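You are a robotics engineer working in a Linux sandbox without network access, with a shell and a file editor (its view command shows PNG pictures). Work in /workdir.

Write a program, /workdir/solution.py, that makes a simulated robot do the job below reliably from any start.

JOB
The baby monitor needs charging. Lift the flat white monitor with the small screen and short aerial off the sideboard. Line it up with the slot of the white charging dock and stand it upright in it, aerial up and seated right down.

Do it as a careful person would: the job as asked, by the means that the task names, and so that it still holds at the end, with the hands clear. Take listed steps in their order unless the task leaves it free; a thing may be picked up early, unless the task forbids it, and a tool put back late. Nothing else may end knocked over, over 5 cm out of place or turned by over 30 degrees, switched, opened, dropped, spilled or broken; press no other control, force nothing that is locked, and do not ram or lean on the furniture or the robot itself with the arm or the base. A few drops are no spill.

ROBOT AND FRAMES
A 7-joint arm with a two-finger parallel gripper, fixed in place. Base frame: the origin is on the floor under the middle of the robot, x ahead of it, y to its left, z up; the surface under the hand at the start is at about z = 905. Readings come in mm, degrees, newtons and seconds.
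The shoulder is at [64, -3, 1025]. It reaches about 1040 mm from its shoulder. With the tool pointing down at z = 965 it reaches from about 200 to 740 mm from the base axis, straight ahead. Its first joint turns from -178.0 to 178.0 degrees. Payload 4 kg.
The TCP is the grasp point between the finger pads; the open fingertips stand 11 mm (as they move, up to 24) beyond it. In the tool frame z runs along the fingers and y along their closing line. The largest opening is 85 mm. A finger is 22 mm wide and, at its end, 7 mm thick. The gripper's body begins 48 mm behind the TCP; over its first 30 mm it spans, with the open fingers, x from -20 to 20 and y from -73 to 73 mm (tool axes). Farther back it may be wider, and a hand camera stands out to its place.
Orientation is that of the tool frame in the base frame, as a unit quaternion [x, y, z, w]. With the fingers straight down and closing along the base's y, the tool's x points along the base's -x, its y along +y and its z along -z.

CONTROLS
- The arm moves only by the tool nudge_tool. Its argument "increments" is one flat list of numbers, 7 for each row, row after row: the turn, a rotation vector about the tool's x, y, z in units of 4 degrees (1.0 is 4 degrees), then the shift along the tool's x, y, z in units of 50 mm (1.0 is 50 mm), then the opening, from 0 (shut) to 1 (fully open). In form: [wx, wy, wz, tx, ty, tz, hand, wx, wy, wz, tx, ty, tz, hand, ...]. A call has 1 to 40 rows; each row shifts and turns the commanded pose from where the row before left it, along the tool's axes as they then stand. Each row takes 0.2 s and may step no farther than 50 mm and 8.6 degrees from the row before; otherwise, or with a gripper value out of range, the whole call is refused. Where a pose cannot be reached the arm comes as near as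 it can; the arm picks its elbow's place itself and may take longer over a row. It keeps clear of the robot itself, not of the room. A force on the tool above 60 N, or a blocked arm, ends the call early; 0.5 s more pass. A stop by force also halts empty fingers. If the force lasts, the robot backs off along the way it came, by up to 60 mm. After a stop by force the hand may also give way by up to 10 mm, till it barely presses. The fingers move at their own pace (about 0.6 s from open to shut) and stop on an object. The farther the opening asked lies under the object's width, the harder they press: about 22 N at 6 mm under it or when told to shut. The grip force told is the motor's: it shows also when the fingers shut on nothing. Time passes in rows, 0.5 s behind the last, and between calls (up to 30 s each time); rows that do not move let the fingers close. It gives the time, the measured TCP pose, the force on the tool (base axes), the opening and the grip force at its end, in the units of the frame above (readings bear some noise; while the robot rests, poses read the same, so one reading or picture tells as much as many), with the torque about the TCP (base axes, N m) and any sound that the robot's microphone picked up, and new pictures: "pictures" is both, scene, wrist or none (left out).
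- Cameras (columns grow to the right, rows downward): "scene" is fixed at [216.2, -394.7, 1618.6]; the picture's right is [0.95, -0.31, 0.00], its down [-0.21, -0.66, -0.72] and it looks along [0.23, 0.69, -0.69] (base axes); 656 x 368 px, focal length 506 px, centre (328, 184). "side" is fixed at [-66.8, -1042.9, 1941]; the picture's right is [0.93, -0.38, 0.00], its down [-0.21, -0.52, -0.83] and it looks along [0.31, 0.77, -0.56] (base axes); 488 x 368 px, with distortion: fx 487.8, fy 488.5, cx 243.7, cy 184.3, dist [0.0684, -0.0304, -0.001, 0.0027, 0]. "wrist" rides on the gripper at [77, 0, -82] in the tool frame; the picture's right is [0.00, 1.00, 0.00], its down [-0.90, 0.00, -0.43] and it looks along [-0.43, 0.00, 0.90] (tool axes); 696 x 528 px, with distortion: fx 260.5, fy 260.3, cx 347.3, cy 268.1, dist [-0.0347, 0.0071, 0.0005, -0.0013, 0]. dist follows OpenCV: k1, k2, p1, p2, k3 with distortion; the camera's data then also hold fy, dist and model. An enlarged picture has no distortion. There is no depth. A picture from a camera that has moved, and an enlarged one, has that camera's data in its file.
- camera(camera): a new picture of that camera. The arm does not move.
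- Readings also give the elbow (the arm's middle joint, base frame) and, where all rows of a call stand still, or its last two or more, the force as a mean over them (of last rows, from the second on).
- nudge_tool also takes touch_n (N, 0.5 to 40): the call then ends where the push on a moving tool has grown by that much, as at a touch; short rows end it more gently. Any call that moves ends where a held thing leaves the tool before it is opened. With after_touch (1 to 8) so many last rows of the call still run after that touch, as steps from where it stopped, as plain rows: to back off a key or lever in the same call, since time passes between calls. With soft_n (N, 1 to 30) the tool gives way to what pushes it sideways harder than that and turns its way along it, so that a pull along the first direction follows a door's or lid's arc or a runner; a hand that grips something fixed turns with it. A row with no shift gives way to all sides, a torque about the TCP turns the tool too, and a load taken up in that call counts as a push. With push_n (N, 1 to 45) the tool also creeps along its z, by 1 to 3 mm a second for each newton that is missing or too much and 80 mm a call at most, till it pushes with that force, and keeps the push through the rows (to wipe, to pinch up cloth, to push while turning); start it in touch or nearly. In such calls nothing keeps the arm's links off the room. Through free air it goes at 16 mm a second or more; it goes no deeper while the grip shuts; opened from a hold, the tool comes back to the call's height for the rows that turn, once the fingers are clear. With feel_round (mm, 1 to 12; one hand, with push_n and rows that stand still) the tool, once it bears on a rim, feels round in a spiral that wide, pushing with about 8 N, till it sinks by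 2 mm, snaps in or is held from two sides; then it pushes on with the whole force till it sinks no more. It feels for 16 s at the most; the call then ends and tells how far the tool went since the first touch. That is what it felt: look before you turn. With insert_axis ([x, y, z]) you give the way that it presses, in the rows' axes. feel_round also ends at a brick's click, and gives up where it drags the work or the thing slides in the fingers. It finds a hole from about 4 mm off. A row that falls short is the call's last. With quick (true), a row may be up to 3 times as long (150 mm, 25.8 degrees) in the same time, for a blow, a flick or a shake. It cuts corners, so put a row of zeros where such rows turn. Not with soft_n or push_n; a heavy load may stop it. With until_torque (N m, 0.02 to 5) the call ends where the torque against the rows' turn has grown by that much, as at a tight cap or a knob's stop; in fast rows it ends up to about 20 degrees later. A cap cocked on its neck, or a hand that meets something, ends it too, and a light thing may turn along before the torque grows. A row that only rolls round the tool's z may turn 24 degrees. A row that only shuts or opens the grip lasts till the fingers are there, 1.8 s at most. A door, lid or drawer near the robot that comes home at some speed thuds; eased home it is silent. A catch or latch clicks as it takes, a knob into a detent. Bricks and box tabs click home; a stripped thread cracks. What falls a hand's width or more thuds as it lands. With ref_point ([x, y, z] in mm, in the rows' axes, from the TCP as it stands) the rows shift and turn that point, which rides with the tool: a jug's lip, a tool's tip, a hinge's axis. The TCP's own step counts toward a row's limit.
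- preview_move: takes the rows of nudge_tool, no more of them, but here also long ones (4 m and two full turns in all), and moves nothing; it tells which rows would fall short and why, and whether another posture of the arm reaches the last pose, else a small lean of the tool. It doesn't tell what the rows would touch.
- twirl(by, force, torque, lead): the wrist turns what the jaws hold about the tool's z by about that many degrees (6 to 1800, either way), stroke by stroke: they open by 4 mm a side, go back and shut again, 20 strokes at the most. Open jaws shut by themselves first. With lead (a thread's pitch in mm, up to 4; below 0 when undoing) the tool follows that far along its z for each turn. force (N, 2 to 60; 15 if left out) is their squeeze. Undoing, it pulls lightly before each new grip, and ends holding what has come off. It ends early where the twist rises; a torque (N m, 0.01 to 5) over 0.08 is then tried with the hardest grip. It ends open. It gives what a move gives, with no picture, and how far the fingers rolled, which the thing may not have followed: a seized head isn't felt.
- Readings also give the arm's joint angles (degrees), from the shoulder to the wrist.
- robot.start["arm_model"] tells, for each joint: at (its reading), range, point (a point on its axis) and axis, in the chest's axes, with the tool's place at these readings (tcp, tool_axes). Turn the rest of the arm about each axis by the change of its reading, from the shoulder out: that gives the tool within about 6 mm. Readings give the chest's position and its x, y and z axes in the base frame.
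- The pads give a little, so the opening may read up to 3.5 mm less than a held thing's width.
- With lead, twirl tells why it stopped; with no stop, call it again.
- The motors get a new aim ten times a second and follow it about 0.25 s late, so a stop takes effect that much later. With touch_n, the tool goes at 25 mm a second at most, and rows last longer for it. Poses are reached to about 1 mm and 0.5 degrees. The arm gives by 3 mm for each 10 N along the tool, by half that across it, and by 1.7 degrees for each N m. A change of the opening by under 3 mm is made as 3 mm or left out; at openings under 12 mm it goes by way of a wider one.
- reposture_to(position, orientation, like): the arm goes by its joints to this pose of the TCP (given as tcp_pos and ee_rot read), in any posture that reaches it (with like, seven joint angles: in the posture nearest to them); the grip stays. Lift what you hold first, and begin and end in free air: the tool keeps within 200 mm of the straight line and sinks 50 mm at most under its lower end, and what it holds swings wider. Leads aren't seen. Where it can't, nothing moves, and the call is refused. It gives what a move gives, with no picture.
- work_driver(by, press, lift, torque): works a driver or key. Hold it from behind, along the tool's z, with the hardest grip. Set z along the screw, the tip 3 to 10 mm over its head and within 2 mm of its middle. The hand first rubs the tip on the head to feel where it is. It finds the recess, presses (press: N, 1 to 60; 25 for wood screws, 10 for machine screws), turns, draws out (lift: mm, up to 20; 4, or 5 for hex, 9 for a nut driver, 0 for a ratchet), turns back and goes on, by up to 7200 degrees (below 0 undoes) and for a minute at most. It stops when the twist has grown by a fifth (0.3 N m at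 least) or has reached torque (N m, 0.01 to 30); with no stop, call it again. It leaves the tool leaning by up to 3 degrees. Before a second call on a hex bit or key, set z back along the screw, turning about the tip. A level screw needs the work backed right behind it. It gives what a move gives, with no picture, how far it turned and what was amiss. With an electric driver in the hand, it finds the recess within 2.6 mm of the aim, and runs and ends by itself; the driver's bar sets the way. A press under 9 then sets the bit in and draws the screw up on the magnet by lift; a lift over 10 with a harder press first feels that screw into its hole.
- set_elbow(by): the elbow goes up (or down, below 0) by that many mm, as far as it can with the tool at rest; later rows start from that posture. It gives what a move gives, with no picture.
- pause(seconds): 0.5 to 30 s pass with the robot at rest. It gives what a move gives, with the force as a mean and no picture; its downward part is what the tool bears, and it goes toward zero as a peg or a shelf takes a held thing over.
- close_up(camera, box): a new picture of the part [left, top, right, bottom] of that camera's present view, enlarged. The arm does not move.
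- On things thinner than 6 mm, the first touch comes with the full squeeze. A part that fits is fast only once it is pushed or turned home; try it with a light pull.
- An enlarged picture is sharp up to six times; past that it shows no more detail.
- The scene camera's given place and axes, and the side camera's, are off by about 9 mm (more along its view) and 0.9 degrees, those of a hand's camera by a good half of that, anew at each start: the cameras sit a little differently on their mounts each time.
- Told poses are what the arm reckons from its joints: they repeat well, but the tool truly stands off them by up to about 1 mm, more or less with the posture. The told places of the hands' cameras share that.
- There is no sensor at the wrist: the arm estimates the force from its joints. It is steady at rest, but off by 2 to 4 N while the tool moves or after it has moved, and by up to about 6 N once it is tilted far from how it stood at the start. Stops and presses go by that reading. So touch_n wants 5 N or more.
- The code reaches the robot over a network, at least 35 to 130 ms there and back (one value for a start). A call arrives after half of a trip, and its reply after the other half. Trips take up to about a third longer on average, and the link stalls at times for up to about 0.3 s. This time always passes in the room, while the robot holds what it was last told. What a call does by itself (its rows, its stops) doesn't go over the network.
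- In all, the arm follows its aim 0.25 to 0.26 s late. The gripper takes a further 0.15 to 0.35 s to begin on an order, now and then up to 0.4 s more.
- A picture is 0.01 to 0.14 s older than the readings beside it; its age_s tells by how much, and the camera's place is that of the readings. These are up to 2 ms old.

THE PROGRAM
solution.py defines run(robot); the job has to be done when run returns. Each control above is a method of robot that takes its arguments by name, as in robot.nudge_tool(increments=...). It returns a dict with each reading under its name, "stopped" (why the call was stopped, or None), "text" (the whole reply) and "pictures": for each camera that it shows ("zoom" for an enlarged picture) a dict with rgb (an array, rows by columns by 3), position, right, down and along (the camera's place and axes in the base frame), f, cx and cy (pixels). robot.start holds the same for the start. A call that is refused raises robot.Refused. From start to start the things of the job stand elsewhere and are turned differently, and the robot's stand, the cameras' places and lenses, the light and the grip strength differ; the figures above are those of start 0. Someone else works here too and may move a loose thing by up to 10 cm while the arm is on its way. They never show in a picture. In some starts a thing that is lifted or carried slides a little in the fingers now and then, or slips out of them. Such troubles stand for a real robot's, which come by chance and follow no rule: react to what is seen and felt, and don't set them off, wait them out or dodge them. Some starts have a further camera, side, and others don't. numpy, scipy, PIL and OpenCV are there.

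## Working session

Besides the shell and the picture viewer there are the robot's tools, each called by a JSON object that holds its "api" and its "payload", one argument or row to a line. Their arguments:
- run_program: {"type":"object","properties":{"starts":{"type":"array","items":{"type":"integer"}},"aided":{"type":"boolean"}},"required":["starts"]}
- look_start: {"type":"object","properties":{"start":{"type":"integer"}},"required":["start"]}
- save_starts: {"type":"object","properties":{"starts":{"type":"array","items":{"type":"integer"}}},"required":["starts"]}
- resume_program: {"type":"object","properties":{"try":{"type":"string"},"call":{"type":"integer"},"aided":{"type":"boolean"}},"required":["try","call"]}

Start 0 reads:
time_s: 0.0
tcp_pos: [417.8, -44.4, 1126.2]
ee_rot: [0.0, 1.0, 0.0, 0.001]
wrist_force: [0.0, 0.0, 0.0]
moment: [0.0, 0.0, 0.0]
grip_width: 85.1
gripper_force: 0.1
joint angles: [55.7, 29.4, 103.1, 86.7, -29.0, 99.2, -135.9]
elbow: [190.1, 167.9, 1388.0]
chest position: [0.0, 0.0, 1024.6]
chest axes: [[1.0, 0.0, 0.0], [0.0, 1.0, 0.0], [0.0, 0.0, 1.0]]
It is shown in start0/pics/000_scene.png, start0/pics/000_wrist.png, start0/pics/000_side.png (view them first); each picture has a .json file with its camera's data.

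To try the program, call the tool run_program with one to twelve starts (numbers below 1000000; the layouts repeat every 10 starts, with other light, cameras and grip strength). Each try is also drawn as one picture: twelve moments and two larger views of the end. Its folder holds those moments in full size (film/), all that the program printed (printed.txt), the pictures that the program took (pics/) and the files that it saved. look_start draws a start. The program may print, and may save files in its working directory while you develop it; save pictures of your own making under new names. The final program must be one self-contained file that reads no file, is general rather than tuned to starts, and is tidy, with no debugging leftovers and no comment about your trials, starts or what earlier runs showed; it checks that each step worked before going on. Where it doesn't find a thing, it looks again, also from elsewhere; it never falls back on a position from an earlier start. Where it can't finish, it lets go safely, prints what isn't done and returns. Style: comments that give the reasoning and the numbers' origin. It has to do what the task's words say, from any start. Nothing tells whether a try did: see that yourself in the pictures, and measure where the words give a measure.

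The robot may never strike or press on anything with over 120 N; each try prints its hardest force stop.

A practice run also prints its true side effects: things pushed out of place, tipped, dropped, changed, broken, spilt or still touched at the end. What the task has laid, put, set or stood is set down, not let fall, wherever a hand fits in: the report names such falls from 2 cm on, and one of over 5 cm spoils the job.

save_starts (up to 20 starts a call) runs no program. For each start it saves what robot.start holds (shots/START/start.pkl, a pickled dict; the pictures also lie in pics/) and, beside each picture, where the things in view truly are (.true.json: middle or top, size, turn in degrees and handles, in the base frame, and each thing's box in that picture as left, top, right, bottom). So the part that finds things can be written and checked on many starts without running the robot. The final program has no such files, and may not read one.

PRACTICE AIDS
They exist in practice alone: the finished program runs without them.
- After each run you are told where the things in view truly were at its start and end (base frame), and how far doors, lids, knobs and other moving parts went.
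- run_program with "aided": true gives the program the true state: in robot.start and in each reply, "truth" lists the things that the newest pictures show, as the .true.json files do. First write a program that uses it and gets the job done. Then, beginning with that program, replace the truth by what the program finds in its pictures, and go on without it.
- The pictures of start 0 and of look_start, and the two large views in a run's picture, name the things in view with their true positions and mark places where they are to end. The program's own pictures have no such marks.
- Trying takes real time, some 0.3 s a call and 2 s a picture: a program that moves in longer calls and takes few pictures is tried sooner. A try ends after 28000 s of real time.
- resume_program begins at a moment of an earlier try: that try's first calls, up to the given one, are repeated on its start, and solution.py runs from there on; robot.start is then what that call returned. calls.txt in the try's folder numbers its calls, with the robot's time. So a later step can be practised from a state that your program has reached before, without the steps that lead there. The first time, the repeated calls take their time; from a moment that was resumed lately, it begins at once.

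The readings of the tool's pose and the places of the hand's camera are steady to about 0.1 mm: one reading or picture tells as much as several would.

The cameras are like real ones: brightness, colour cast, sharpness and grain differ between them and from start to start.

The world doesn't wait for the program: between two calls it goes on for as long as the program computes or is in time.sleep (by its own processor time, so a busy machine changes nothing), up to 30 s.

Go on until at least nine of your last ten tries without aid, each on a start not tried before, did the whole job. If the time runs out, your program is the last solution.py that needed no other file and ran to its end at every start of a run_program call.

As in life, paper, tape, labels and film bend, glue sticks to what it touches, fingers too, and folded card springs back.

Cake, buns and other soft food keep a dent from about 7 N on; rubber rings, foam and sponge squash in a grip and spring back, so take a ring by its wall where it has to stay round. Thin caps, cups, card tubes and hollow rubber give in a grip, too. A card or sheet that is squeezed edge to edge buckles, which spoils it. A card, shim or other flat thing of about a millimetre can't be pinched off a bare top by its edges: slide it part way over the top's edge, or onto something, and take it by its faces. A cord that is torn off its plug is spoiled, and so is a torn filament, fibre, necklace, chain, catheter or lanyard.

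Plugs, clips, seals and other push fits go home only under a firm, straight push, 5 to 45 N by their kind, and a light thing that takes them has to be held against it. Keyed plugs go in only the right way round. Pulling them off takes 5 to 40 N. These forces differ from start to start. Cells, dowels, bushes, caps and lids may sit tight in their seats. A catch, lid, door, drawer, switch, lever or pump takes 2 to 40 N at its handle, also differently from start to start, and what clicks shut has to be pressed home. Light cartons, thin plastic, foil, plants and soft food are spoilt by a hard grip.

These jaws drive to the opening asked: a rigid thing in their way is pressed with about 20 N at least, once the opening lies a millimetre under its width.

```bash
cd /workdir && ls -laR . | head -50 && cat start0/pics/*.json && python3 -c "import cv2, scipy, numpy; print(cv2.__version__, scipy.__version__, numpy.__version__)"; nproc; free -g
```

```text
.:
total 16
drwxr-xr-x  4 agent agent 4096 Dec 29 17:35 .
drwxr-xr-x 22 root  root  4096 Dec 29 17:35 ..
drwxr-xr-x  2 agent agent 4096 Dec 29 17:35 pics
drwxr-xr-x  3 agent agent 4096 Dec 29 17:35 start0

./pics:
total 8
drwxr-xr-x 2 agent agent 4096 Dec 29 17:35 .
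drwxr-xr-x 4 agent agent 4096 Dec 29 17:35 ..

./start0:
total 12
drwxr-xr-x 3 agent agent 4096 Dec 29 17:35 .
drwxr-xr-x 4 agent agent 4096 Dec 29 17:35 ..
drwxr-xr-x 2 agent agent 4096 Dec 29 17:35 pics

./start0/pics:
total 1124
drwxr-xr-x 2 agent agent   4096 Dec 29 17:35 .
drwxr-xr-x 3 agent agent   4096 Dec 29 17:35 ..
-rw-r--r-- 1 agent agent    196 Jan  1  1970 000_scene.json
-rw-r--r-- 1 agent agent 370959 Jan  1  1970 000_scene.png
-rw-r--r-- 1 agent agent    275 Jan  1  1970 000_side.json
-rw-r--r-- 1 agent agent 242105 Jan  1  1970 000_side.png
-rw-r--r-- 1 agent agent    271 Jan  1  1970 000_wrist.json
-rw-r--r-- 1 agent agent 511592 Jan  1  1970 000_wrist.png
{"position": [216.2, -394.7, 1618.6], "right": [0.9502, -0.3116, 0.0], "down": [-0.2149, -0.6554, -0.7241], "along": [0.2256, 0.688, -0.6897], "f": 505.5, "cx": 328.0, "cy": 184.0, "age_s": 0.052}{"position": [-66.8, -1042.9, 1941.0], "right": [0.9266, -0.376, 0.0], "down": [-0.2093, -0.5157, -0.8308], "along": [0.3124, 0.7699, -0.5565], "f": 487.8, "cx": 243.7, "cy": 184.3, "fy": 488.5, "dist": [0.0684, -0.0304, -0.001, 0.0027, 0], "model": "radial", "age_s": 0.047}{"position": [341.2, -44.3, 1207.0], "right": [0.001, 1.0, 0.0007], "down": [0.9021, -0.0012, 0.4316], "along": [0.4316, 0.0002, -0.9021], "f": 260.5, "cx": 347.3, "cy": 268.1, "fy": 260.3, "dist": [-0.0347, 0.0071, 0.0005, -0.0013, 0], "model": "radial", "age_s": 0.042}4.12.0 1.16.1 2.3.5
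2
               total        used        free      shared  buff/cache   available
Mem:               3           0           3           0           0           3
Swap:              0           0           0
```

View /workdir/start0/pics/000_scene.png

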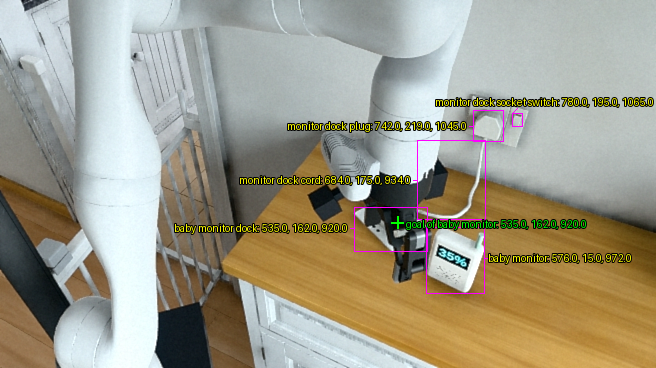

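View /workdir/start0/pics/000_wrist.png

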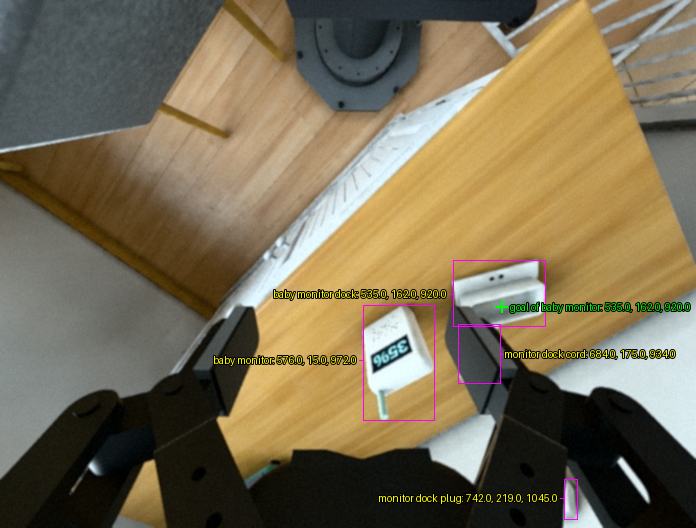

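View /workdir/start0/pics/000_side.png

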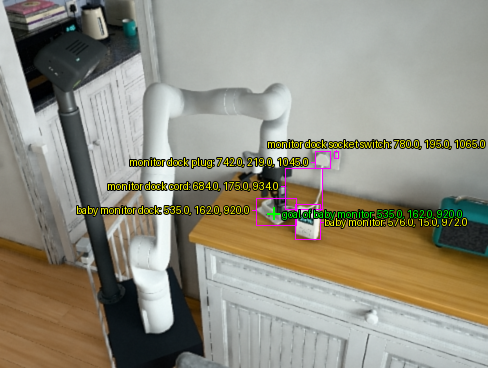

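{"api": "save_starts", "payload": {
  "starts": [0,1,2,3,4,5,6,7,8,9,10,11,12,13,14,15,16,17,18,19]
}}

```text
shots/0: start.pkl, pics/000_scene.true.json, pics/000_wrist.true.json, pics/000_side.true.json
shots/1: start.pkl, pics/000_scene.true.json, pics/000_wrist.true.json, pics/000_side.true.json
shots/2: start.pkl, pics/000_scene.true.json, pics/000_wrist.true.json, pics/000_side.true.json
shots/3: start.pkl, pics/000_scene.true.json, pics/000_wrist.true.json, pics/000_side.true.json
shots/4: start.pkl, pics/000_scene.true.json, pics/000_wrist.true.json, pics/000_side.true.json
shots/5: start.pkl, pics/000_scene.true.json, pics/000_wrist.true.json, pics/000_side.true.json
shots/6: start.pkl, pics/000_scene.true.json, pics/000_wrist.true.json, pics/000_side.true.json
shots/7: start.pkl, pics/000_scene.true.json, pics/000_wrist.true.json, pics/000_side.true.json
shots/8: start.pkl, pics/000_scene.true.json, pics/000_wrist.true.json, pics/000_side.true.json
shots/9: start.pkl, pics/000_scene.true.json, pics/000_wrist.true.json, pics/000_side.true.json
shots/10: start.pkl, pics/000_scene.true.json, pics/000_wrist.true.json, pics/000_side.true.json
shots/11: start.pkl, pics/000_scene.true.json, pics/000_wrist.true.json, pics/000_side.true.json
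shots/12: start.pkl, pics/000_scene.true.json, pics/000_wrist.true.json, pics/000_side.true.json
shots/13: start.pkl, pics/000_scene.true.json, pics/000_wrist.true.json, pics/000_side.true.json
shots/14: start.pkl, pics/000_scene.true.json, pics/000_wrist.true.json, pics/000_side.true.json
shots/15: start.pkl, pics/000_scene.true.json, pics/000_wrist.true.json, pics/000_side.true.json
shots/16: start.pkl, pics/000_scene.true.json, pics/000_wrist.true.json, pics/000_side.true.json
shots/17: start.pkl, pics/000_scene.true.json, pics/000_wrist.true.json, pics/000_side.true.json
shots/18: start.pkl, pics/000_scene.true.json, pics/000_wrist.true.json, pics/000_side.true.json
shots/19: start.pkl, pics/000_scene.true.json, pics/000_wrist.true.json, pics/000_side.true.json
```

```bash
cd /workdir && ls shots/0 shots/0/pics && cat shots/0/pics/000_scene.true.json && echo && python3 -c "
import pickle
d=pickle.load(open('shots/0/start.pkl','rb'))
for k,v in d.items():
    if k=='pictures':
        for c,p in v.items():
            print(c,{kk:(vv if kk!='rgb' else vv.shape) for kk,vv in p.items()})
    else: print(k,':',v)
"
```

```text
shots/0:
pics
start.pkl

shots/0/pics:
000_scene.json
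000_scene.png
000_scene.true.json
000_side.json
000_side.png
000_side.true.json
000_wrist.json
000_wrist.png
000_wrist.true.json
{"time_s": 0.0, "things": [{"name": "baby monitor", "centre": [576.0, 15.0, 972.0], "size": [76.0, 28.0, 135.0], "yaw": -51.0, "tilt": 0, "foot_top_z": [905.0, 1040.0], "box": [426, 227, 484, 293]}, {"name": "baby monitor dock", "top": [535.0, 162.0, 917.0], "size": [84.0, 34.0], "yaw": -73.0}, {"name": "baby monitor dock", "centre": [535.0, 162.0, 920.0], "size": [110.0, 90.0, 30.0], "yaw": -73.0, "tilt": 0, "foot_top_z": [905.0, 935.0], "box": [354, 207, 427, 251]}, {"name": "monitor dock cord", "centre": [684.0, 175.0, 934.0], "corners": [[631.0, 139.0, 913.0], [732.0, 195.0, 934.0], [741.0, 220.0, 1008.0], [579.0, 175.0, 910.0]], "top_z": 1015.0, "box": [417, 140, 485, 219]}, {"name": "monitor dock plug", "centre": [742.0, 219.0, 1045.0], "size": [48.0, 48.0, 22.0], "yaw": -45.0, "tilt": 90, "foot_top_z": [1021.0, 1069.0], "box": [473, 110, 503, 141]}, {"name": "monitor dock socket switch", "centre": [780.0, 195.0, 1065.0], "handles": [[778.0, 192.0, 1064.0]], "moves": "turns", "axis": [0.71, -0.71, 0.0], "pivot": [781.0, 196.0, 1065.0], "now": 20.0, "shut_open": [0.0, 20.0], "box": [512, 113, 522, 126]}]}
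stopped : None
text : time_s: 0.0
tcp_pos: [417.8, -44.4, 1126.2]
ee_rot: [0.0, 1.0, 0.0, 0.001]
wrist_force: [0.0, 0.0, 0.0]
moment: [0.0, 0.0, 0.0]
grip_width: 85.1
gripper_force: 0.1
joint angles: [55.7, 29.4, 103.1, 86.7, -29.0, 99.2, -135.9]
elbow: [190.1, 167.9, 1388.0]
chest position: [0.0, 0.0, 1024.6]
chest axes: [[1.0, 0.0, 0.0], [0.0, 1.0, 0.0], [0.0, 0.0, 1.0]]
time_s : 0.0
tcp_pos : [417.8, -44.4, 1126.2]
ee_rot : [0.0, 1.0, 0.0, 0.001]
wrist_force : [0.0, 0.0, 0.0]
moment : [0.0, 0.0, 0.0]
grip_width : 85.1
gripper_force : 0.1
joint angles : [55.7, 29.4, 103.1, 86.7, -29.0, 99.2, -135.9]
elbow : [190.1, 167.9, 1388.0]
chest position : [0.0, 0.0, 1024.6]
chest axes : [[1.0, 0.0, 0.0], [0.0, 1.0, 0.0], [0.0, 0.0, 1.0]]
scene {'position': array([ 216.2, -394.7, 1618.6]), 'right': array([ 0.9502, -0.3116,  0.    ]), 'down': array([-0.2149, -0.6554, -0.7241]), 'along': array([ 0.2256,  0.688 , -0.6897]), 'f': 505.5, 'cx': 328.0, 'cy': 184.0, 'age_s': 0.052, 'rgb': (368, 656, 3)}
wrist {'position': array([ 341.2,  -44.3, 1207. ]), 'right': array([1.e-03, 1.e+00, 7.e-04]), 'down': array([ 0.9021, -0.0012,  0.4316]), 'along': array([ 4.316e-01,  2.000e-04, -9.021e-01]), 'f': 260.5, 'cx': 347.3, 'cy': 268.1, 'fy': 260.3, 'dist': array([-0.0347,  0.0071,  0.0005, -0.0013,  0.    ]), 'model': 'radial', 'age_s': 0.042, 'rgb': (528, 696, 3)}
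side {'position': array([  -66.8, -1042.9,  1941. ]), 'right': array([ 0.9266, -0.376 ,  0.    ]), 'down': array([-0.2093, -0.5157, -0.8308]), 'along': array([ 0.3124,  0.7699, -0.5565]), 'f': 487.8, 'cx': 243.7, 'cy': 184.3, 'fy': 488.5, 'dist': array([ 0.0684, -0.0304, -0.001 ,  0.0027,  0.    ]), 'model': 'radial', 'age_s': 0.047, 'rgb': (368, 488, 3)}
arm_model : {'at': [55.75, 29.44, 103.11, 86.74, -29.03, 99.18, -135.89], 'range': [[-175.0, 175.0], [-126.0, 126.0], [-175.0, 175.0], [2.0, 145.0], [-175.0, 175.0], [-117.0, 117.0], [-175.0, 175.0]], 'point': [[60.0, 0.0, -128.4], [64.4, -3.0, 0.0], [127.9, 78.8, 183.2], [190.3, 168.0, 363.4], [342.2, 28.4, 393.9], [417.4, -44.3, 410.9], [417.7, -44.3, 243.5]], 'axis': [[0.0, 0.0, 1.0], [-0.8266, 0.5628, 0.0], [-0.2766, -0.4062, -0.8709], [0.6649, 0.5734, -0.4786], [-0.7084, 0.6872, -0.1609], [0.6962, 0.7178, 0.0004], [-0.0012, 0.0006, 1.0]], 'slides': [False, False, False, False, False, False, False], 'tcp': [417.9, -44.4, 101.4], 'tool_axes': [[-1.0, 0.0002, -0.0012], [0.0002, 1.0, -0.0006], [0.0012, -0.0006, -1.0]]}
```

```bash
cd /workdir && python3 -c "
import pickle,json,glob
for s in range(20):
    d=pickle.load(open(f'shots/{s}/start.pkl','rb'))
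    print(s,d['tcp_pos'],d['ee_rot'],d['chest_position'] if 'chest_position' in d else '',list(d['pictures']))
    seen={}
    for f in glob.glob(f'shots/{s}/pics/*.true.json'):
        t=json.load(open(f))
        if isinstance(t,dict): t=t.get('things',t)
        for o in t:
            seen[o['name']]={k:v for k,v in o.items() if k not in('box','name')}
    for k,v in seen.items(): print('    ',k,v)
" | head -150
```

```text
0 [417.8, -44.4, 1126.2] [0.0, 1.0, 0.0, 0.001]  ['scene', 'wrist', 'side']
     baby monitor {'centre': [576.0, 15.0, 972.0], 'size': [76.0, 28.0, 135.0], 'yaw': -51.0, 'tilt': 0, 'foot_top_z': [905.0, 1040.0]}
     baby monitor dock {'centre': [535.0, 162.0, 920.0], 'size': [110.0, 90.0, 30.0], 'yaw': -73.0, 'tilt': 0, 'foot_top_z': [905.0, 935.0]}
     monitor dock cord {'centre': [684.0, 175.0, 934.0], 'corners': [[631.0, 139.0, 913.0], [732.0, 195.0, 934.0], [741.0, 220.0, 1008.0], [579.0, 175.0, 910.0]], 'top_z': 1015.0}
     monitor dock plug {'centre': [742.0, 219.0, 1045.0], 'size': [48.0, 48.0, 22.0], 'yaw': -45.0, 'tilt': 90, 'foot_top_z': [1021.0, 1069.0]}
     monitor dock socket switch {'centre': [780.0, 195.0, 1065.0], 'handles': [[778.0, 192.0, 1064.0]], 'moves': 'turns', 'axis': [0.71, -0.71, 0.0], 'pivot': [781.0, 196.0, 1065.0], 'now': 20.0, 'shut_open': [0.0, 20.0]}
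1 [355.2, 292.3, 1163.6] [0.0, 1.0, 0.0, 0.0]  ['scene', 'wrist', 'side']
     baby monitor {'centre': [659.0, -134.0, 972.0], 'size': [76.0, 28.0, 135.0], 'yaw': -61.0, 'tilt': 0, 'foot_top_z': [905.0, 1040.0]}
     baby monitor dock {'centre': [571.0, 127.0, 920.0], 'size': [110.0, 90.0, 30.0], 'yaw': 38.0, 'tilt': 0, 'foot_top_z': [905.0, 935.0]}
     monitor dock cord {'centre': [662.0, 183.0, 948.0], 'corners': [[542.0, 163.0, 910.0], [777.0, 183.0, 1015.0], [777.0, 184.0, 1008.0], [542.0, 177.0, 909.0]], 'top_z': 1015.0}
2 [258.1, 273.8, 1126.1] [-0.001, 1.0, 0.001, 0.0]  ['scene', 'wrist', 'side']
     baby monitor {'centre': [532.0, -10.0, 972.0], 'size': [76.0, 28.0, 135.0], 'yaw': 12.0, 'tilt': 0, 'foot_top_z': [905.0, 1040.0]}
     baby monitor dock {'centre': [605.0, 138.0, 920.0], 'size': [110.0, 90.0, 30.0], 'yaw': 56.0, 'tilt': 0, 'foot_top_z': [905.0, 935.0]}
3 [418.6, -148.4, 1126.0] [0.0, 1.0, 0.0, 0.0]  ['scene', 'wrist', 'side']
     baby monitor {'centre': [525.0, 4.0, 972.0], 'size': [76.0, 28.0, 135.0], 'yaw': -168.0, 'tilt': 0, 'foot_top_z': [905.0, 1040.0]}
     baby monitor dock {'top': [642.0, 232.0, 917.0], 'size': [84.0, 34.0], 'yaw': 39.0}
4 [297.1, 230.0, 1221.3] [0.0, 1.0, 0.0, 0.0]  ['scene', 'wrist', 'side']
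     baby monitor {'centre': [547.0, -58.0, 972.0], 'size': [76.0, 28.0, 135.0], 'yaw': 34.0, 'tilt': 0, 'foot_top_z': [905.0, 1040.0]}
     baby monitor dock {'top': [798.0, 49.0, 917.0], 'size': [84.0, 34.0], 'yaw': 120.0}
5 [390.8, 241.8, 1125.6] [0.0, 1.0, -0.001, -0.001]  ['scene', 'wrist', 'side']
     baby monitor {'centre': [540.0, -15.0, 972.0], 'size': [76.0, 28.0, 135.0], 'yaw': -81.0, 'tilt': 0, 'foot_top_z': [905.0, 1040.0]}
     baby monitor dock {'centre': [535.0, 162.0, 920.0], 'size': [110.0, 90.0, 30.0], 'yaw': 40.0, 'tilt': 0, 'foot_top_z': [905.0, 935.0]}
     monitor dock cord {'centre': [625.0, 218.0, 949.0], 'corners': [[506.0, 197.0, 910.0], [742.0, 219.0, 1015.0], [741.0, 220.0, 1008.0], [505.0, 211.0, 909.0]], 'top_z': 1015.0}
     monitor dock plug {'centre': [742.0, 219.0, 1045.0], 'size': [48.0, 48.0, 22.0], 'yaw': -45.0, 'tilt': 90, 'foot_top_z': [1021.0, 1069.0]}
     monitor dock socket switch {'centre': [780.0, 195.0, 1065.0], 'handles': [[778.0, 192.0, 1064.0]], 'moves': 'turns', 'axis': [0.71, -0.71, 0.0], 'pivot': [781.0, 196.0, 1065.0], 'now': 20.0, 'shut_open': [0.0, 20.0]}
6 [438.0, -59.9, 1125.6] [-0.001, 1.0, 0.0, 0.0]  ['scene', 'wrist', 'side']
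     baby monitor {'centre': [680.0, -265.0, 972.0], 'size': [76.0, 28.0, 135.0], 'yaw': 127.0, 'tilt': 0, 'foot_top_z': [905.0, 1040.0]}
     baby monitor dock {'centre': [589.0, 152.0, 920.0], 'size': [110.0, 90.0, 30.0], 'yaw': 98.0, 'tilt': 0, 'foot_top_z': [905.0, 935.0]}
     monitor dock cord {'centre': [628.0, 202.0, 950.0], 'corners': [[536.0, 147.0, 909.0], [742.0, 219.0, 1015.0], [741.0, 220.0, 1008.0], [540.0, 180.0, 917.0]], 'top_z': 1015.0}
     monitor dock plug {'centre': [742.0, 219.0, 1045.0], 'size': [48.0, 48.0, 22.0], 'yaw': -45.0, 'tilt': 90, 'foot_top_z': [1021.0, 1069.0]}
     monitor dock socket switch {'centre': [780.0, 195.0, 1065.0], 'handles': [[778.0, 192.0, 1064.0]], 'moves': 'turns', 'axis': [0.71, -0.71, 0.0], 'pivot': [781.0, 196.0, 1065.0], 'now': 20.0, 'shut_open': [0.0, 20.0]}
7 [275.6, -256.5, 1126.3] [0.0, 1.0, -0.001, 0.0]  ['scene', 'wrist', 'side']
     baby monitor {'centre': [581.0, -42.0, 972.0], 'size': [76.0, 28.0, 135.0], 'yaw': -6.0, 'tilt': 0, 'foot_top_z': [905.0, 1040.0]}
     baby monitor dock {'top': [623.0, 116.0, 917.0], 'size': [84.0, 34.0], 'yaw': 73.0}
8 [374.1, -38.2, 1163.2] [0.0, 1.0, 0.0, 0.0]  ['scene', 'wrist', 'side']
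     baby monitor {'centre': [701.0, -180.0, 972.0], 'size': [76.0, 28.0, 135.0], 'yaw': -153.0, 'tilt': 0, 'foot_top_z': [905.0, 1040.0]}
     baby monitor dock {'centre': [538.0, 163.0, 920.0], 'size': [110.0, 90.0, 30.0], 'yaw': 173.0, 'tilt': 0, 'foot_top_z': [905.0, 935.0]}
     monitor dock cord {'centre': [633.0, 160.0, 960.0], 'corners': [[528.0, 106.0, 915.0], [742.0, 219.0, 1015.0], [741.0, 219.0, 1008.0], [529.0, 111.0, 909.0]], 'top_z': 1015.0}
9 [296.4, 232.1, 1204.4] [0.0, 1.0, 0.0, 0.0]  ['scene', 'wrist', 'side']
     baby monitor {'centre': [470.0, 324.0, 972.0], 'size': [76.0, 28.0, 135.0], 'yaw': -42.0, 'tilt': 0, 'foot_top_z': [905.0, 1040.0]}
     baby monitor dock {'centre': [308.0, 523.0, 920.0], 'size': [110.0, 90.0, 30.0], 'yaw': 145.0, 'tilt': 0, 'foot_top_z': [905.0, 935.0]}
     monitor dock cord {'centre': [309.0, 585.0, 950.0], 'corners': [[276.0, 481.0, 909.0], [370.0, 679.0, 1015.0], [367.0, 679.0, 1001.0], [259.0, 488.0, 916.0]], 'top_z': 1015.0}
10 [365.9, -88.8, 1215.4] [-0.001, 1.0, 0.0, 0.0]  ['scene', 'wrist', 'side']
     baby monitor {'centre': [576.0, 15.0, 972.0], 'size': [76.0, 28.0, 135.0], 'yaw': -51.0, 'tilt': 0, 'foot_top_z': [905.0, 1040.0]}
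     baby monitor dock {'centre': [535.0, 162.0, 920.0], 'size': [110.0, 90.0, 30.0], 'yaw': -73.0, 'tilt': 0, 'foot_top_z': [905.0, 935.0]}
11 [355.4, 123.1, 1255.4] [0.0, 1.0, 0.0, 0.0]  ['scene', 'wrist', 'side']
     baby monitor {'centre': [659.0, -134.0, 972.0], 'size': [76.0, 28.0, 135.0], 'yaw': -61.0, 'tilt': 0, 'foot_top_z': [905.0, 1040.0]}
     baby monitor dock {'centre': [571.0, 127.0, 920.0], 'size': [110.0, 90.0, 30.0], 'yaw': 38.0, 'tilt': 0, 'foot_top_z': [905.0, 935.0]}
     monitor dock cord {'centre': [662.0, 183.0, 948.0], 'corners': [[542.0, 163.0, 910.0], [777.0, 183.0, 1015.0], [777.0, 184.0, 1008.0], [542.0, 177.0, 909.0]], 'top_z': 1015.0}
12 [364.2, -94.3, 1208.4] [0.0, 1.0, 0.0, 0.0]  ['scene', 'wrist', 'side']
     baby monitor {'centre': [532.0, -10.0, 972.0], 'size': [76.0, 28.0, 135.0], 'yaw': 12.0, 'tilt': 0, 'foot_top_z': [905.0, 1040.0]}
     baby monitor dock {'centre': [605.0, 138.0, 920.0], 'size': [110.0, 90.0, 30.0], 'yaw': 56.0, 'tilt': 0, 'foot_top_z': [905.0, 935.0]}
13 [367.5, -81.8, 1153.0] [-0.001, 1.0, 0.0, 0.001]  ['scene', 'wrist', 'side']
     baby monitor {'centre': [525.0, 4.0, 972.0], 'size': [76.0, 28.0, 135.0], 'yaw': -168.0, 'tilt': 0, 'foot_top_z': [905.0, 1040.0]}
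     baby monitor dock {'top': [642.0, 232.0, 917.0], 'size': [84.0, 34.0], 'yaw': 39.0}
14 [398.7, 229.4, 1159.2] [0.0, 1.0, 0.0, 0.0]  ['scene', 'wrist', 'side']
     baby monitor {'centre': [547.0, -58.0, 972.0], 'size': [76.0, 28.0, 135.0], 'yaw': 34.0, 'tilt': 0, 'foot_top_z': [905.0, 1040.0]}
     baby monitor dock {'top': [798.0, 49.0, 917.0], 'size': [84.0, 34.0], 'yaw': 120.0}
     monitor dock plug {'centre': [778.0, 184.0, 1045.0], 'size': [48.0, 48.0, 22.0], 'yaw': -45.0, 'tilt': 90, 'foot_top_z': [1021.0, 1069.0]}
     monitor dock socket switch {'centre': [815.0, 159.0, 1065.0], 'handles': [[813.0, 157.0, 1064.0]], 'moves': 'turns', 'axis': [0.71, -0.71, 0.0], 'pivot': [817.0, 161.0, 1065.0], 'now': 20.0, 'shut_open': [0.0, 20.0]}
     monitor dock cord {'centre': [759.0, 128.0, 932.0], 'corners': [[737.0, 31.0, 909.0], [758.0, 27.0, 910.0], [775.0, 188.0, 957.0], [774.0, 188.0, 943.0]], 'top_z': 1015.0}
15 [405.0, 158.5, 1156.3] [0.0, 1.0, 0.0, 0.0]  ['scene', 'wrist', 'side']
     baby monitor {'centre': [540.0, -15.0, 972.0], 'size': [76.0, 28.0, 135.0], 'yaw': -81.0, 'tilt': 0, 'foot_top_z': [905.0, 1040.0]}
     baby monitor dock {'centre': [535.0, 162.0, 920.0], 'size': [110.0, 90.0, 30.0], 'yaw': 40.0, 'tilt': 0, 'foot_top_z': [905.0, 935.0]}
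     monitor dock cord {'centre': [625.0, 218.0, 949.0], 'corners': [[506.0, 197.0, 910.0], [742.0, 219.0, 1015.0], [741.0, 220.0, 1008.0], [505.0, 211.0, 909.0]], 'top_z': 1015.0}
     monitor dock plug {'centre': [742.0, 219.0, 1045.0], 'size': [48.0, 48.0, 22.0], 'yaw': -45.0, 'tilt': 90, 'foot_top_z': [1021.0, 1069.0]}
     monitor dock socket switch {'centre': [780.0, 195.0, 1065.0], 'handles': [[778.0, 192.0, 1064.0]], 'moves': 'turns', 'axis': [0.71, -0.71, 0.0], 'pivot': [781.0, 196.0, 1065.0], 'now': 20.0, 'shut_open': [0.0, 20.0]}
16 [399.7, 168.0, 1211.2] [0.0, 1.0, 0.0, 0.001]  ['scene', 'wrist', 'side']
     baby monitor {'centre': [680.0, -265.0, 972.0], 'size': [76.0, 28.0, 135.0], 'yaw': 127.0, 'tilt': 0, 'foot_top_z': [905.0, 1040.0]}
     baby monitor dock {'centre': [589.0, 152.0, 920.0], 'size': [110.0, 90.0, 30.0], 'yaw': 98.0, 'tilt': 0, 'foot_top_z': [905.0, 935.0]}
     monitor dock cord {'centre': [628.0, 202.0, 950.0], 'corners': [[536.0, 147.0, 909.0], [742.0, 219.0, 1015.0], [741.0, 220.0, 1008.0], [540.0, 180.0, 917.0]], 'top_z': 1015.0}
     monitor dock plug {'centre': [742.0, 219.0, 1045.0], 'size': [48.0, 48.0, 22.0], 'yaw': -45.0, 'tilt': 90, 'foot_top_z': [1021.0, 1069.0]}
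     monitor dock socket switch {'centre': [780.0, 195.0, 1065.0], 'handles': [[778.0, 192.0, 1064.0]], 'moves': 'turns', 'axis': [0.71, -0.71, 0.0], 'pivot': [781.0, 196.0, 1065.0], 'now': 20.0, 'shut_open': [0.0, 20.0]}
17 [402.6, 173.8, 1126.0] [0.0, 1.0, 0.0, 0.0]  ['scene', 'wrist', 'side']
     baby monitor {'centre': [581.0, -42.0, 972.0], 'size': [76.0, 28.0, 135.0], 'yaw': -6.0, 'tilt': 0, 'foot_top_z': [905.0, 1040.0]}
     baby monitor dock {'centre': [623.0, 116.0, 920.0], 'size': [110.0, 90.0, 30.0], 'yaw': 73.0, 'tilt': 0, 'foot_top_z': [905.0, 935.0]}
     monitor dock cord {'centre': [675.0, 175.0, 941.0], 'corners': [[579.0, 129.0, 910.0], [777.0, 183.0, 1015.0], [777.0, 184.0, 1008.0], [572.0, 154.0, 911.0]], 'top_z': 1015.0}
     monitor dock plug {'centre': [778.0, 184.0, 1045.0], 'size': [48.0, 48.0, 22.0], 'yaw': -45.0, 'tilt': 90, 'foot_top_z': [1021.0, 1069.0]}
     monitor dock socket switch {'centre': [815.0, 159.0, 1065.0], 'handles': [[813.0, 157.0, 1064.0]], 'moves': 'turns', 'axis': [0.71, -0.71, 0.0], 'pivot': [817.0, 161.0, 1065.0], 'now': 20.0, 'shut_open': [0.0, 20.0]}
18 [408.8, 130.0, 1126.8] [0.0, 1.0, 0.001, 0.001]  ['scene', 'wrist', 'side']
     baby monitor {'centre': [701.0, -180.0, 972.0], 'size': [76.0, 28.0, 135.0], 'yaw': -153.0, 'tilt': 0, 'foot_top_z': [905.0, 1040.0]}
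     baby monitor dock {'centre': [538.0, 163.0, 920.0], 'size': [110.0, 90.0, 30.0], 'yaw': 173.0, 'tilt': 0, 'foot_top_z': [905.0, 935.0]}
     monitor dock cord {'centre': [633.0, 160.0, 960.0], 'corners': [[528.0, 106.0, 915.0], [742.0, 219.0, 1015.0], [741.0, 219.0, 1008.0], [529.0, 111.0, 909.0]], 'top_z': 1015.0}
     monitor dock plug {'centre': [742.0, 219.0, 1045.0], 'size': [48.0, 48.0, 22.0], 'yaw': -45.0, 'tilt': 90, 'foot_top_z': [1021.0, 1069.0]}
     monitor dock socket switch {'centre': [780.0, 195.0, 1065.0], 'handles': [[778.0, 192.0, 1064.0]], 'moves': 'turns', 'axis': [0.71, -0.71, 0.0], 'pivot': [781.0, 196.0, 1065.0], 'now': 20.0, 'shut_open': [0.0, 20.0]}
19 [17.4, 375.9, 1126.8] [-0.001, 1.0, 0.001, 0.0]  ['scene', 'wrist', 'side']
     baby monitor {'centre': [470.0, 324.0, 972.0], 'size': [76.0, 28.0, 135.0], 'yaw': -42.0, 'tilt': 0, 'foot_top_z': [905.0, 1040.0]}
     baby monitor dock {'centre': [308.0, 523.0, 920.0], 'size': [110.0, 90.0, 30.0], 'yaw': 145.0, 'tilt': 0, 'foot_top_z': [905.0, 935.0]}
     monitor dock cord {'centre': [309.0, 585.0, 950.0], 'corners': [[276.0, 481.0, 909.0], [370.0, 679.0, 1015.0], [367.0, 679.0, 1001.0], [259.0, 488.0, 916.0]], 'top_z': 1015.0}
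```

```bash
mkdir -p /workdir/dev /workdir/view && cd /workdir && cat > dev/montage.py <<'E'
import pickle,sys,cv2,numpy as np
def mont(ims,cols,scale=1.0):
    ims=[cv2.resize(i,None,fx=scale,fy=scale,interpolation=cv2.INTER_AREA if scale<1 else cv2.INTER_CUBIC) for i in ims]
    h=max(i.shape[0] for i in ims); w=max(i.shape[1] for i in ims)
    rows=(len(ims)+cols-1)//cols
    out=np.zeros((rows*h,cols*w,3),np.uint8)
    for k,i in enumerate(ims):
        out[k//cols*h:k//cols*h+i.shape[0],k%cols*w:k%cols*w+i.shape[1]]=i
    return out
if __name__=='__main__':
    cam=sys.argv[1]; a,b=int(sys.argv[2]),int(sys.argv[3])
    ims=[]
    for s in range(a,b):
        d=pickle.load(open(f'shots/{s}/start.pkl','rb'))
        im=d['pictures'][cam]['rgb'][:,:,::-1].copy()
        cv2.putText(im,str(s),(5,25),0,0.9,(0,0,255),2); ims.append(im)
    cv2.imwrite('view/m.png' if len(sys.argv)<7 else sys.argv[6],mont(ims,int(sys.argv[4]),float(sys.argv[5])))
E
python3 dev/montage.py scene 0 12 3 0.8 view/scene.png; python3 dev/montage.py wrist 0 12 4 0.6 view/wrist.png
python3 -c "
import pickle
for s in range(20):
    d=pickle.load(open(f'shots/{s}/start.pkl','rb'))
    p=d['pictures']
    print(s,d['chest position'],d['joint angles'],d['arm_model']['point'][1],[ (c,p[c]['rgb'].shape[:2],p[c]['f'],p[c]['position'].tolist()) for c in p])
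"
```

```text
0 [0.0, 0.0, 1024.6] [55.7, 29.4, 103.1, 86.7, -29.0, 99.2, -135.9] [64.4, -3.0, 0.0] [('scene', (368, 656), 505.5, [216.2, -394.7, 1618.6]), ('wrist', (528, 696), 260.5, [341.2, -44.3, 1207.0]), ('side', (368, 488), 487.8, [-66.8, -1042.9, 1941.0])]
1 [0.0, 0.1, 1024.9] [43.5, 14.3, -1.4, 68.3, 0.3, 97.4, 135.2] [63.7, -3.9, 0.0] [('scene', (368, 656), 505.5, [265.8, -568.7, 1453.6]), ('wrist', (528, 696), 260.5, [278.7, 292.0, 1244.6]), ('side', (368, 488), 487.8, [37.4, -1181.1, 1821.6])]
2 [0.1, -0.0, 1024.8] [53.1, 3.2, -0.9, 88.4, 0.1, 88.3, 126.2] [64.3, -3.2, 0.0] [('scene', (368, 656), 505.5, [146.7, 513.2, 1663.3]), ('wrist', (528, 696), 260.5, [181.5, 273.4, 1207.3]), ('side', (368, 488), 487.8, [541.2, -561.2, 1931.7])]
3 [-0.1, -0.0, 1024.8] [4.2, 10.6, 33.9, 81.5, -5.9, 89.7, -150.7] [60.4, -5.4, 0.0] [('scene', (368, 656), 505.5, [100.2, 560.5, 1525.5]), ('wrist', (528, 696), 260.5, [342.1, -148.3, 1206.9]), ('side', (368, 488), 487.8, [637.9, -373.9, 1639.8])]
4 [0.1, -0.0, 1025.0] [43.8, 3.8, -0.1, 70.2, 0.0, 105.9, 136.1] [63.7, -3.9, 0.0] [('scene', (368, 656), 505.5, [840.6, -879.9, 1707.1]), ('wrist', (528, 696), 260.5, [220.3, 230.2, 1302.6]), ('side', (368, 488), 487.8, [437.4, -1277.9, 1916.6])]
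5 [-0.0, -0.0, 1024.9] [31.9, 13.4, -5.5, 76.6, 1.3, 90.2, 142.8] [62.8, -4.6, 0.0] [('scene', (368, 656), 491.9, [200.9, -291.4, 1643.8]), ('wrist', (528, 696), 260.5, [313.8, 241.7, 1206.7]), ('side', (368, 488), 487.8, [-185.1, -1005.0, 1824.2])]
6 [-0.0, -0.0, 1024.8] [47.9, 32.9, 101.1, 83.2, -33.0, 101.7, -132.1] [64.0, -3.6, 0.0] [('scene', (368, 656), 505.5, [477.2, -899.2, 1783.3]), ('wrist', (528, 696), 260.5, [361.1, -59.7, 1206.3]), ('side', (368, 488), 487.8, [1045.6, -662.7, 1868.5])]
7 [0.2, 0.1, 1024.9] [-49.3, 2.8, 0.9, 88.9, 0.0, 88.2, -129.8] [55.9, -3.5, 0.0] [('scene', (368, 656), 500.9, [369.8, -524.2, 1657.6]), ('wrist', (528, 696), 260.5, [199.0, -256.2, 1207.3]), ('side', (368, 488), 487.8, [172.6, 552.4, 1660.4])]
8 [0.1, -0.1, 1024.9] [-121.9, -28.1, -70.4, 83.2, -27.3, 105.1, -133.8] [55.4, 2.8, 0.0] [('scene', (368, 656), 505.5, [71.2, 982.3, 1738.6]), ('wrist', (528, 696), 260.5, [296.3, -37.7, 1243.7]), ('side', (368, 488), 417.0, [729.7, -586.8, 1547.3])]
9 [0.1, 0.1, 1024.7] [43.9, 3.4, -0.4, 74.0, 0.0, 102.7, 135.7] [63.7, -3.9, 0.0] [('scene', (368, 656), 505.5, [-332.5, 346.7, 1458.2]), ('wrist', (528, 696), 260.5, [219.5, 232.1, 1285.5]), ('side', (368, 488), 487.8, [289.4, -262.5, 1458.3])]
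10 [0.1, -0.2, 1024.8] [4.4, 1.5, 21.7, 74.0, -0.5, 104.7, -162.6] [60.4, -5.4, 0.0] [('scene', (368, 656), 505.5, [182.5, -492.9, 1495.5]), ('wrist', (528, 696), 260.5, [288.6, -88.7, 1296.7]), ('side', (368, 488), 487.8, [411.0, -1165.0, 1911.1])]
11 [0.0, -0.0, 1024.6] [7.2, 4.7, -17.5, 62.9, 1.5, 112.6, 155.9] [60.7, -5.3, 0.0] [('scene', (368, 656), 505.5, [223.7, -375.0, 1659.0]), ('wrist', (528, 696), 260.5, [278.6, 123.0, 1336.5]), ('side', (368, 488), 487.8, [-199.3, -978.0, 1956.1])]
12 [0.1, -0.0, 1024.7] [0.0, 1.3, 18.2, 75.4, -0.4, 103.4, -161.9] [60.0, -5.4, 0.0] [('scene', (368, 656), 505.5, [775.0, -411.7, 1524.0]), ('wrist', (528, 696), 260.5, [287.7, -94.3, 1289.6]), ('side', (368, 488), 487.8, [15.8, 758.5, 1738.2])]
13 [0.1, 0.1, 1024.8] [-128.1, -25.7, -73.4, 84.9, -25.2, 101.7, -128.9] [55.8, 3.3, 0.0] [('scene', (368, 656), 505.5, [155.8, 452.8, 1653.7]), ('wrist', (528, 696), 260.5, [290.8, -81.8, 1233.9]), ('side', (368, 488), 487.8, [660.8, -356.3, 1647.7])]
14 [0.1, 0.2, 1024.6] [27.1, 13.7, -9.5, 70.2, 2.3, 96.3, 143.9] [62.4, -4.8, 0.0] [('scene', (368, 656), 505.5, [539.4, -582.1, 1601.0]), ('wrist', (528, 696), 260.5, [321.0, 229.0, 1240.0]), ('side', (368, 488), 487.8, [1169.2, -580.6, 1822.7])]
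15 [-0.1, -0.1, 1024.8] [-2.5, 11.7, -35.0, 75.4, 6.7, 95.0, 148.6] [59.8, -5.4, 0.0] [('scene', (368, 656), 505.5, [243.4, -362.6, 1600.0]), ('wrist', (528, 696), 260.5, [328.2, 158.6, 1237.4]), ('side', (368, 488), 487.8, [458.4, -876.1, 2176.9])]
16 [0.1, -0.1, 1024.9] [8.2, 11.7, -24.6, 64.0, 5.1, 105.2, 149.0] [60.8, -5.3, 0.0] [('scene', (368, 656), 505.5, [90.9, -669.5, 1854.2]), ('wrist', (528, 696), 260.5, [322.7, 168.2, 1292.4]), ('side', (368, 488), 419.0, [978.9, -374.2, 1608.4])]
17 [0.0, -0.1, 1024.8] [-2.3, 12.6, -37.5, 80.2, 7.6, 89.7, 145.4] [59.8, -5.4, 0.0] [('scene', (368, 656), 505.5, [785.6, -736.4, 1759.2]), ('wrist', (528, 696), 260.5, [326.2, 173.7, 1207.2]), ('side', (368, 488), 487.8, [-204.2, -560.9, 1740.7])]
18 [-0.0, 0.1, 1024.9] [-28.0, 17.1, -66.0, 81.7, 15.6, 90.9, 143.3] [57.5, -4.7, 0.0] [('scene', (368, 656), 505.5, [46.7, 644.0, 2043.9]), ('wrist', (528, 696), 260.5, [331.5, 130.0, 1207.8]), ('side', (368, 488), 487.8, [996.3, -702.4, 1824.5])]
19 [0.1, 0.1, 1024.9] [95.5, 8.7, -0.9, 82.1, 0.1, 89.1, 83.7] [65.3, 0.5, 0.0] [('scene', (368, 656), 505.5, [306.8, -246.4, 1492.4]), ('wrist', (528, 696), 260.5, [-59.4, 375.2, 1207.9]), ('side', (368, 488), 487.8, [353.5, -869.2, 1907.7])]
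```

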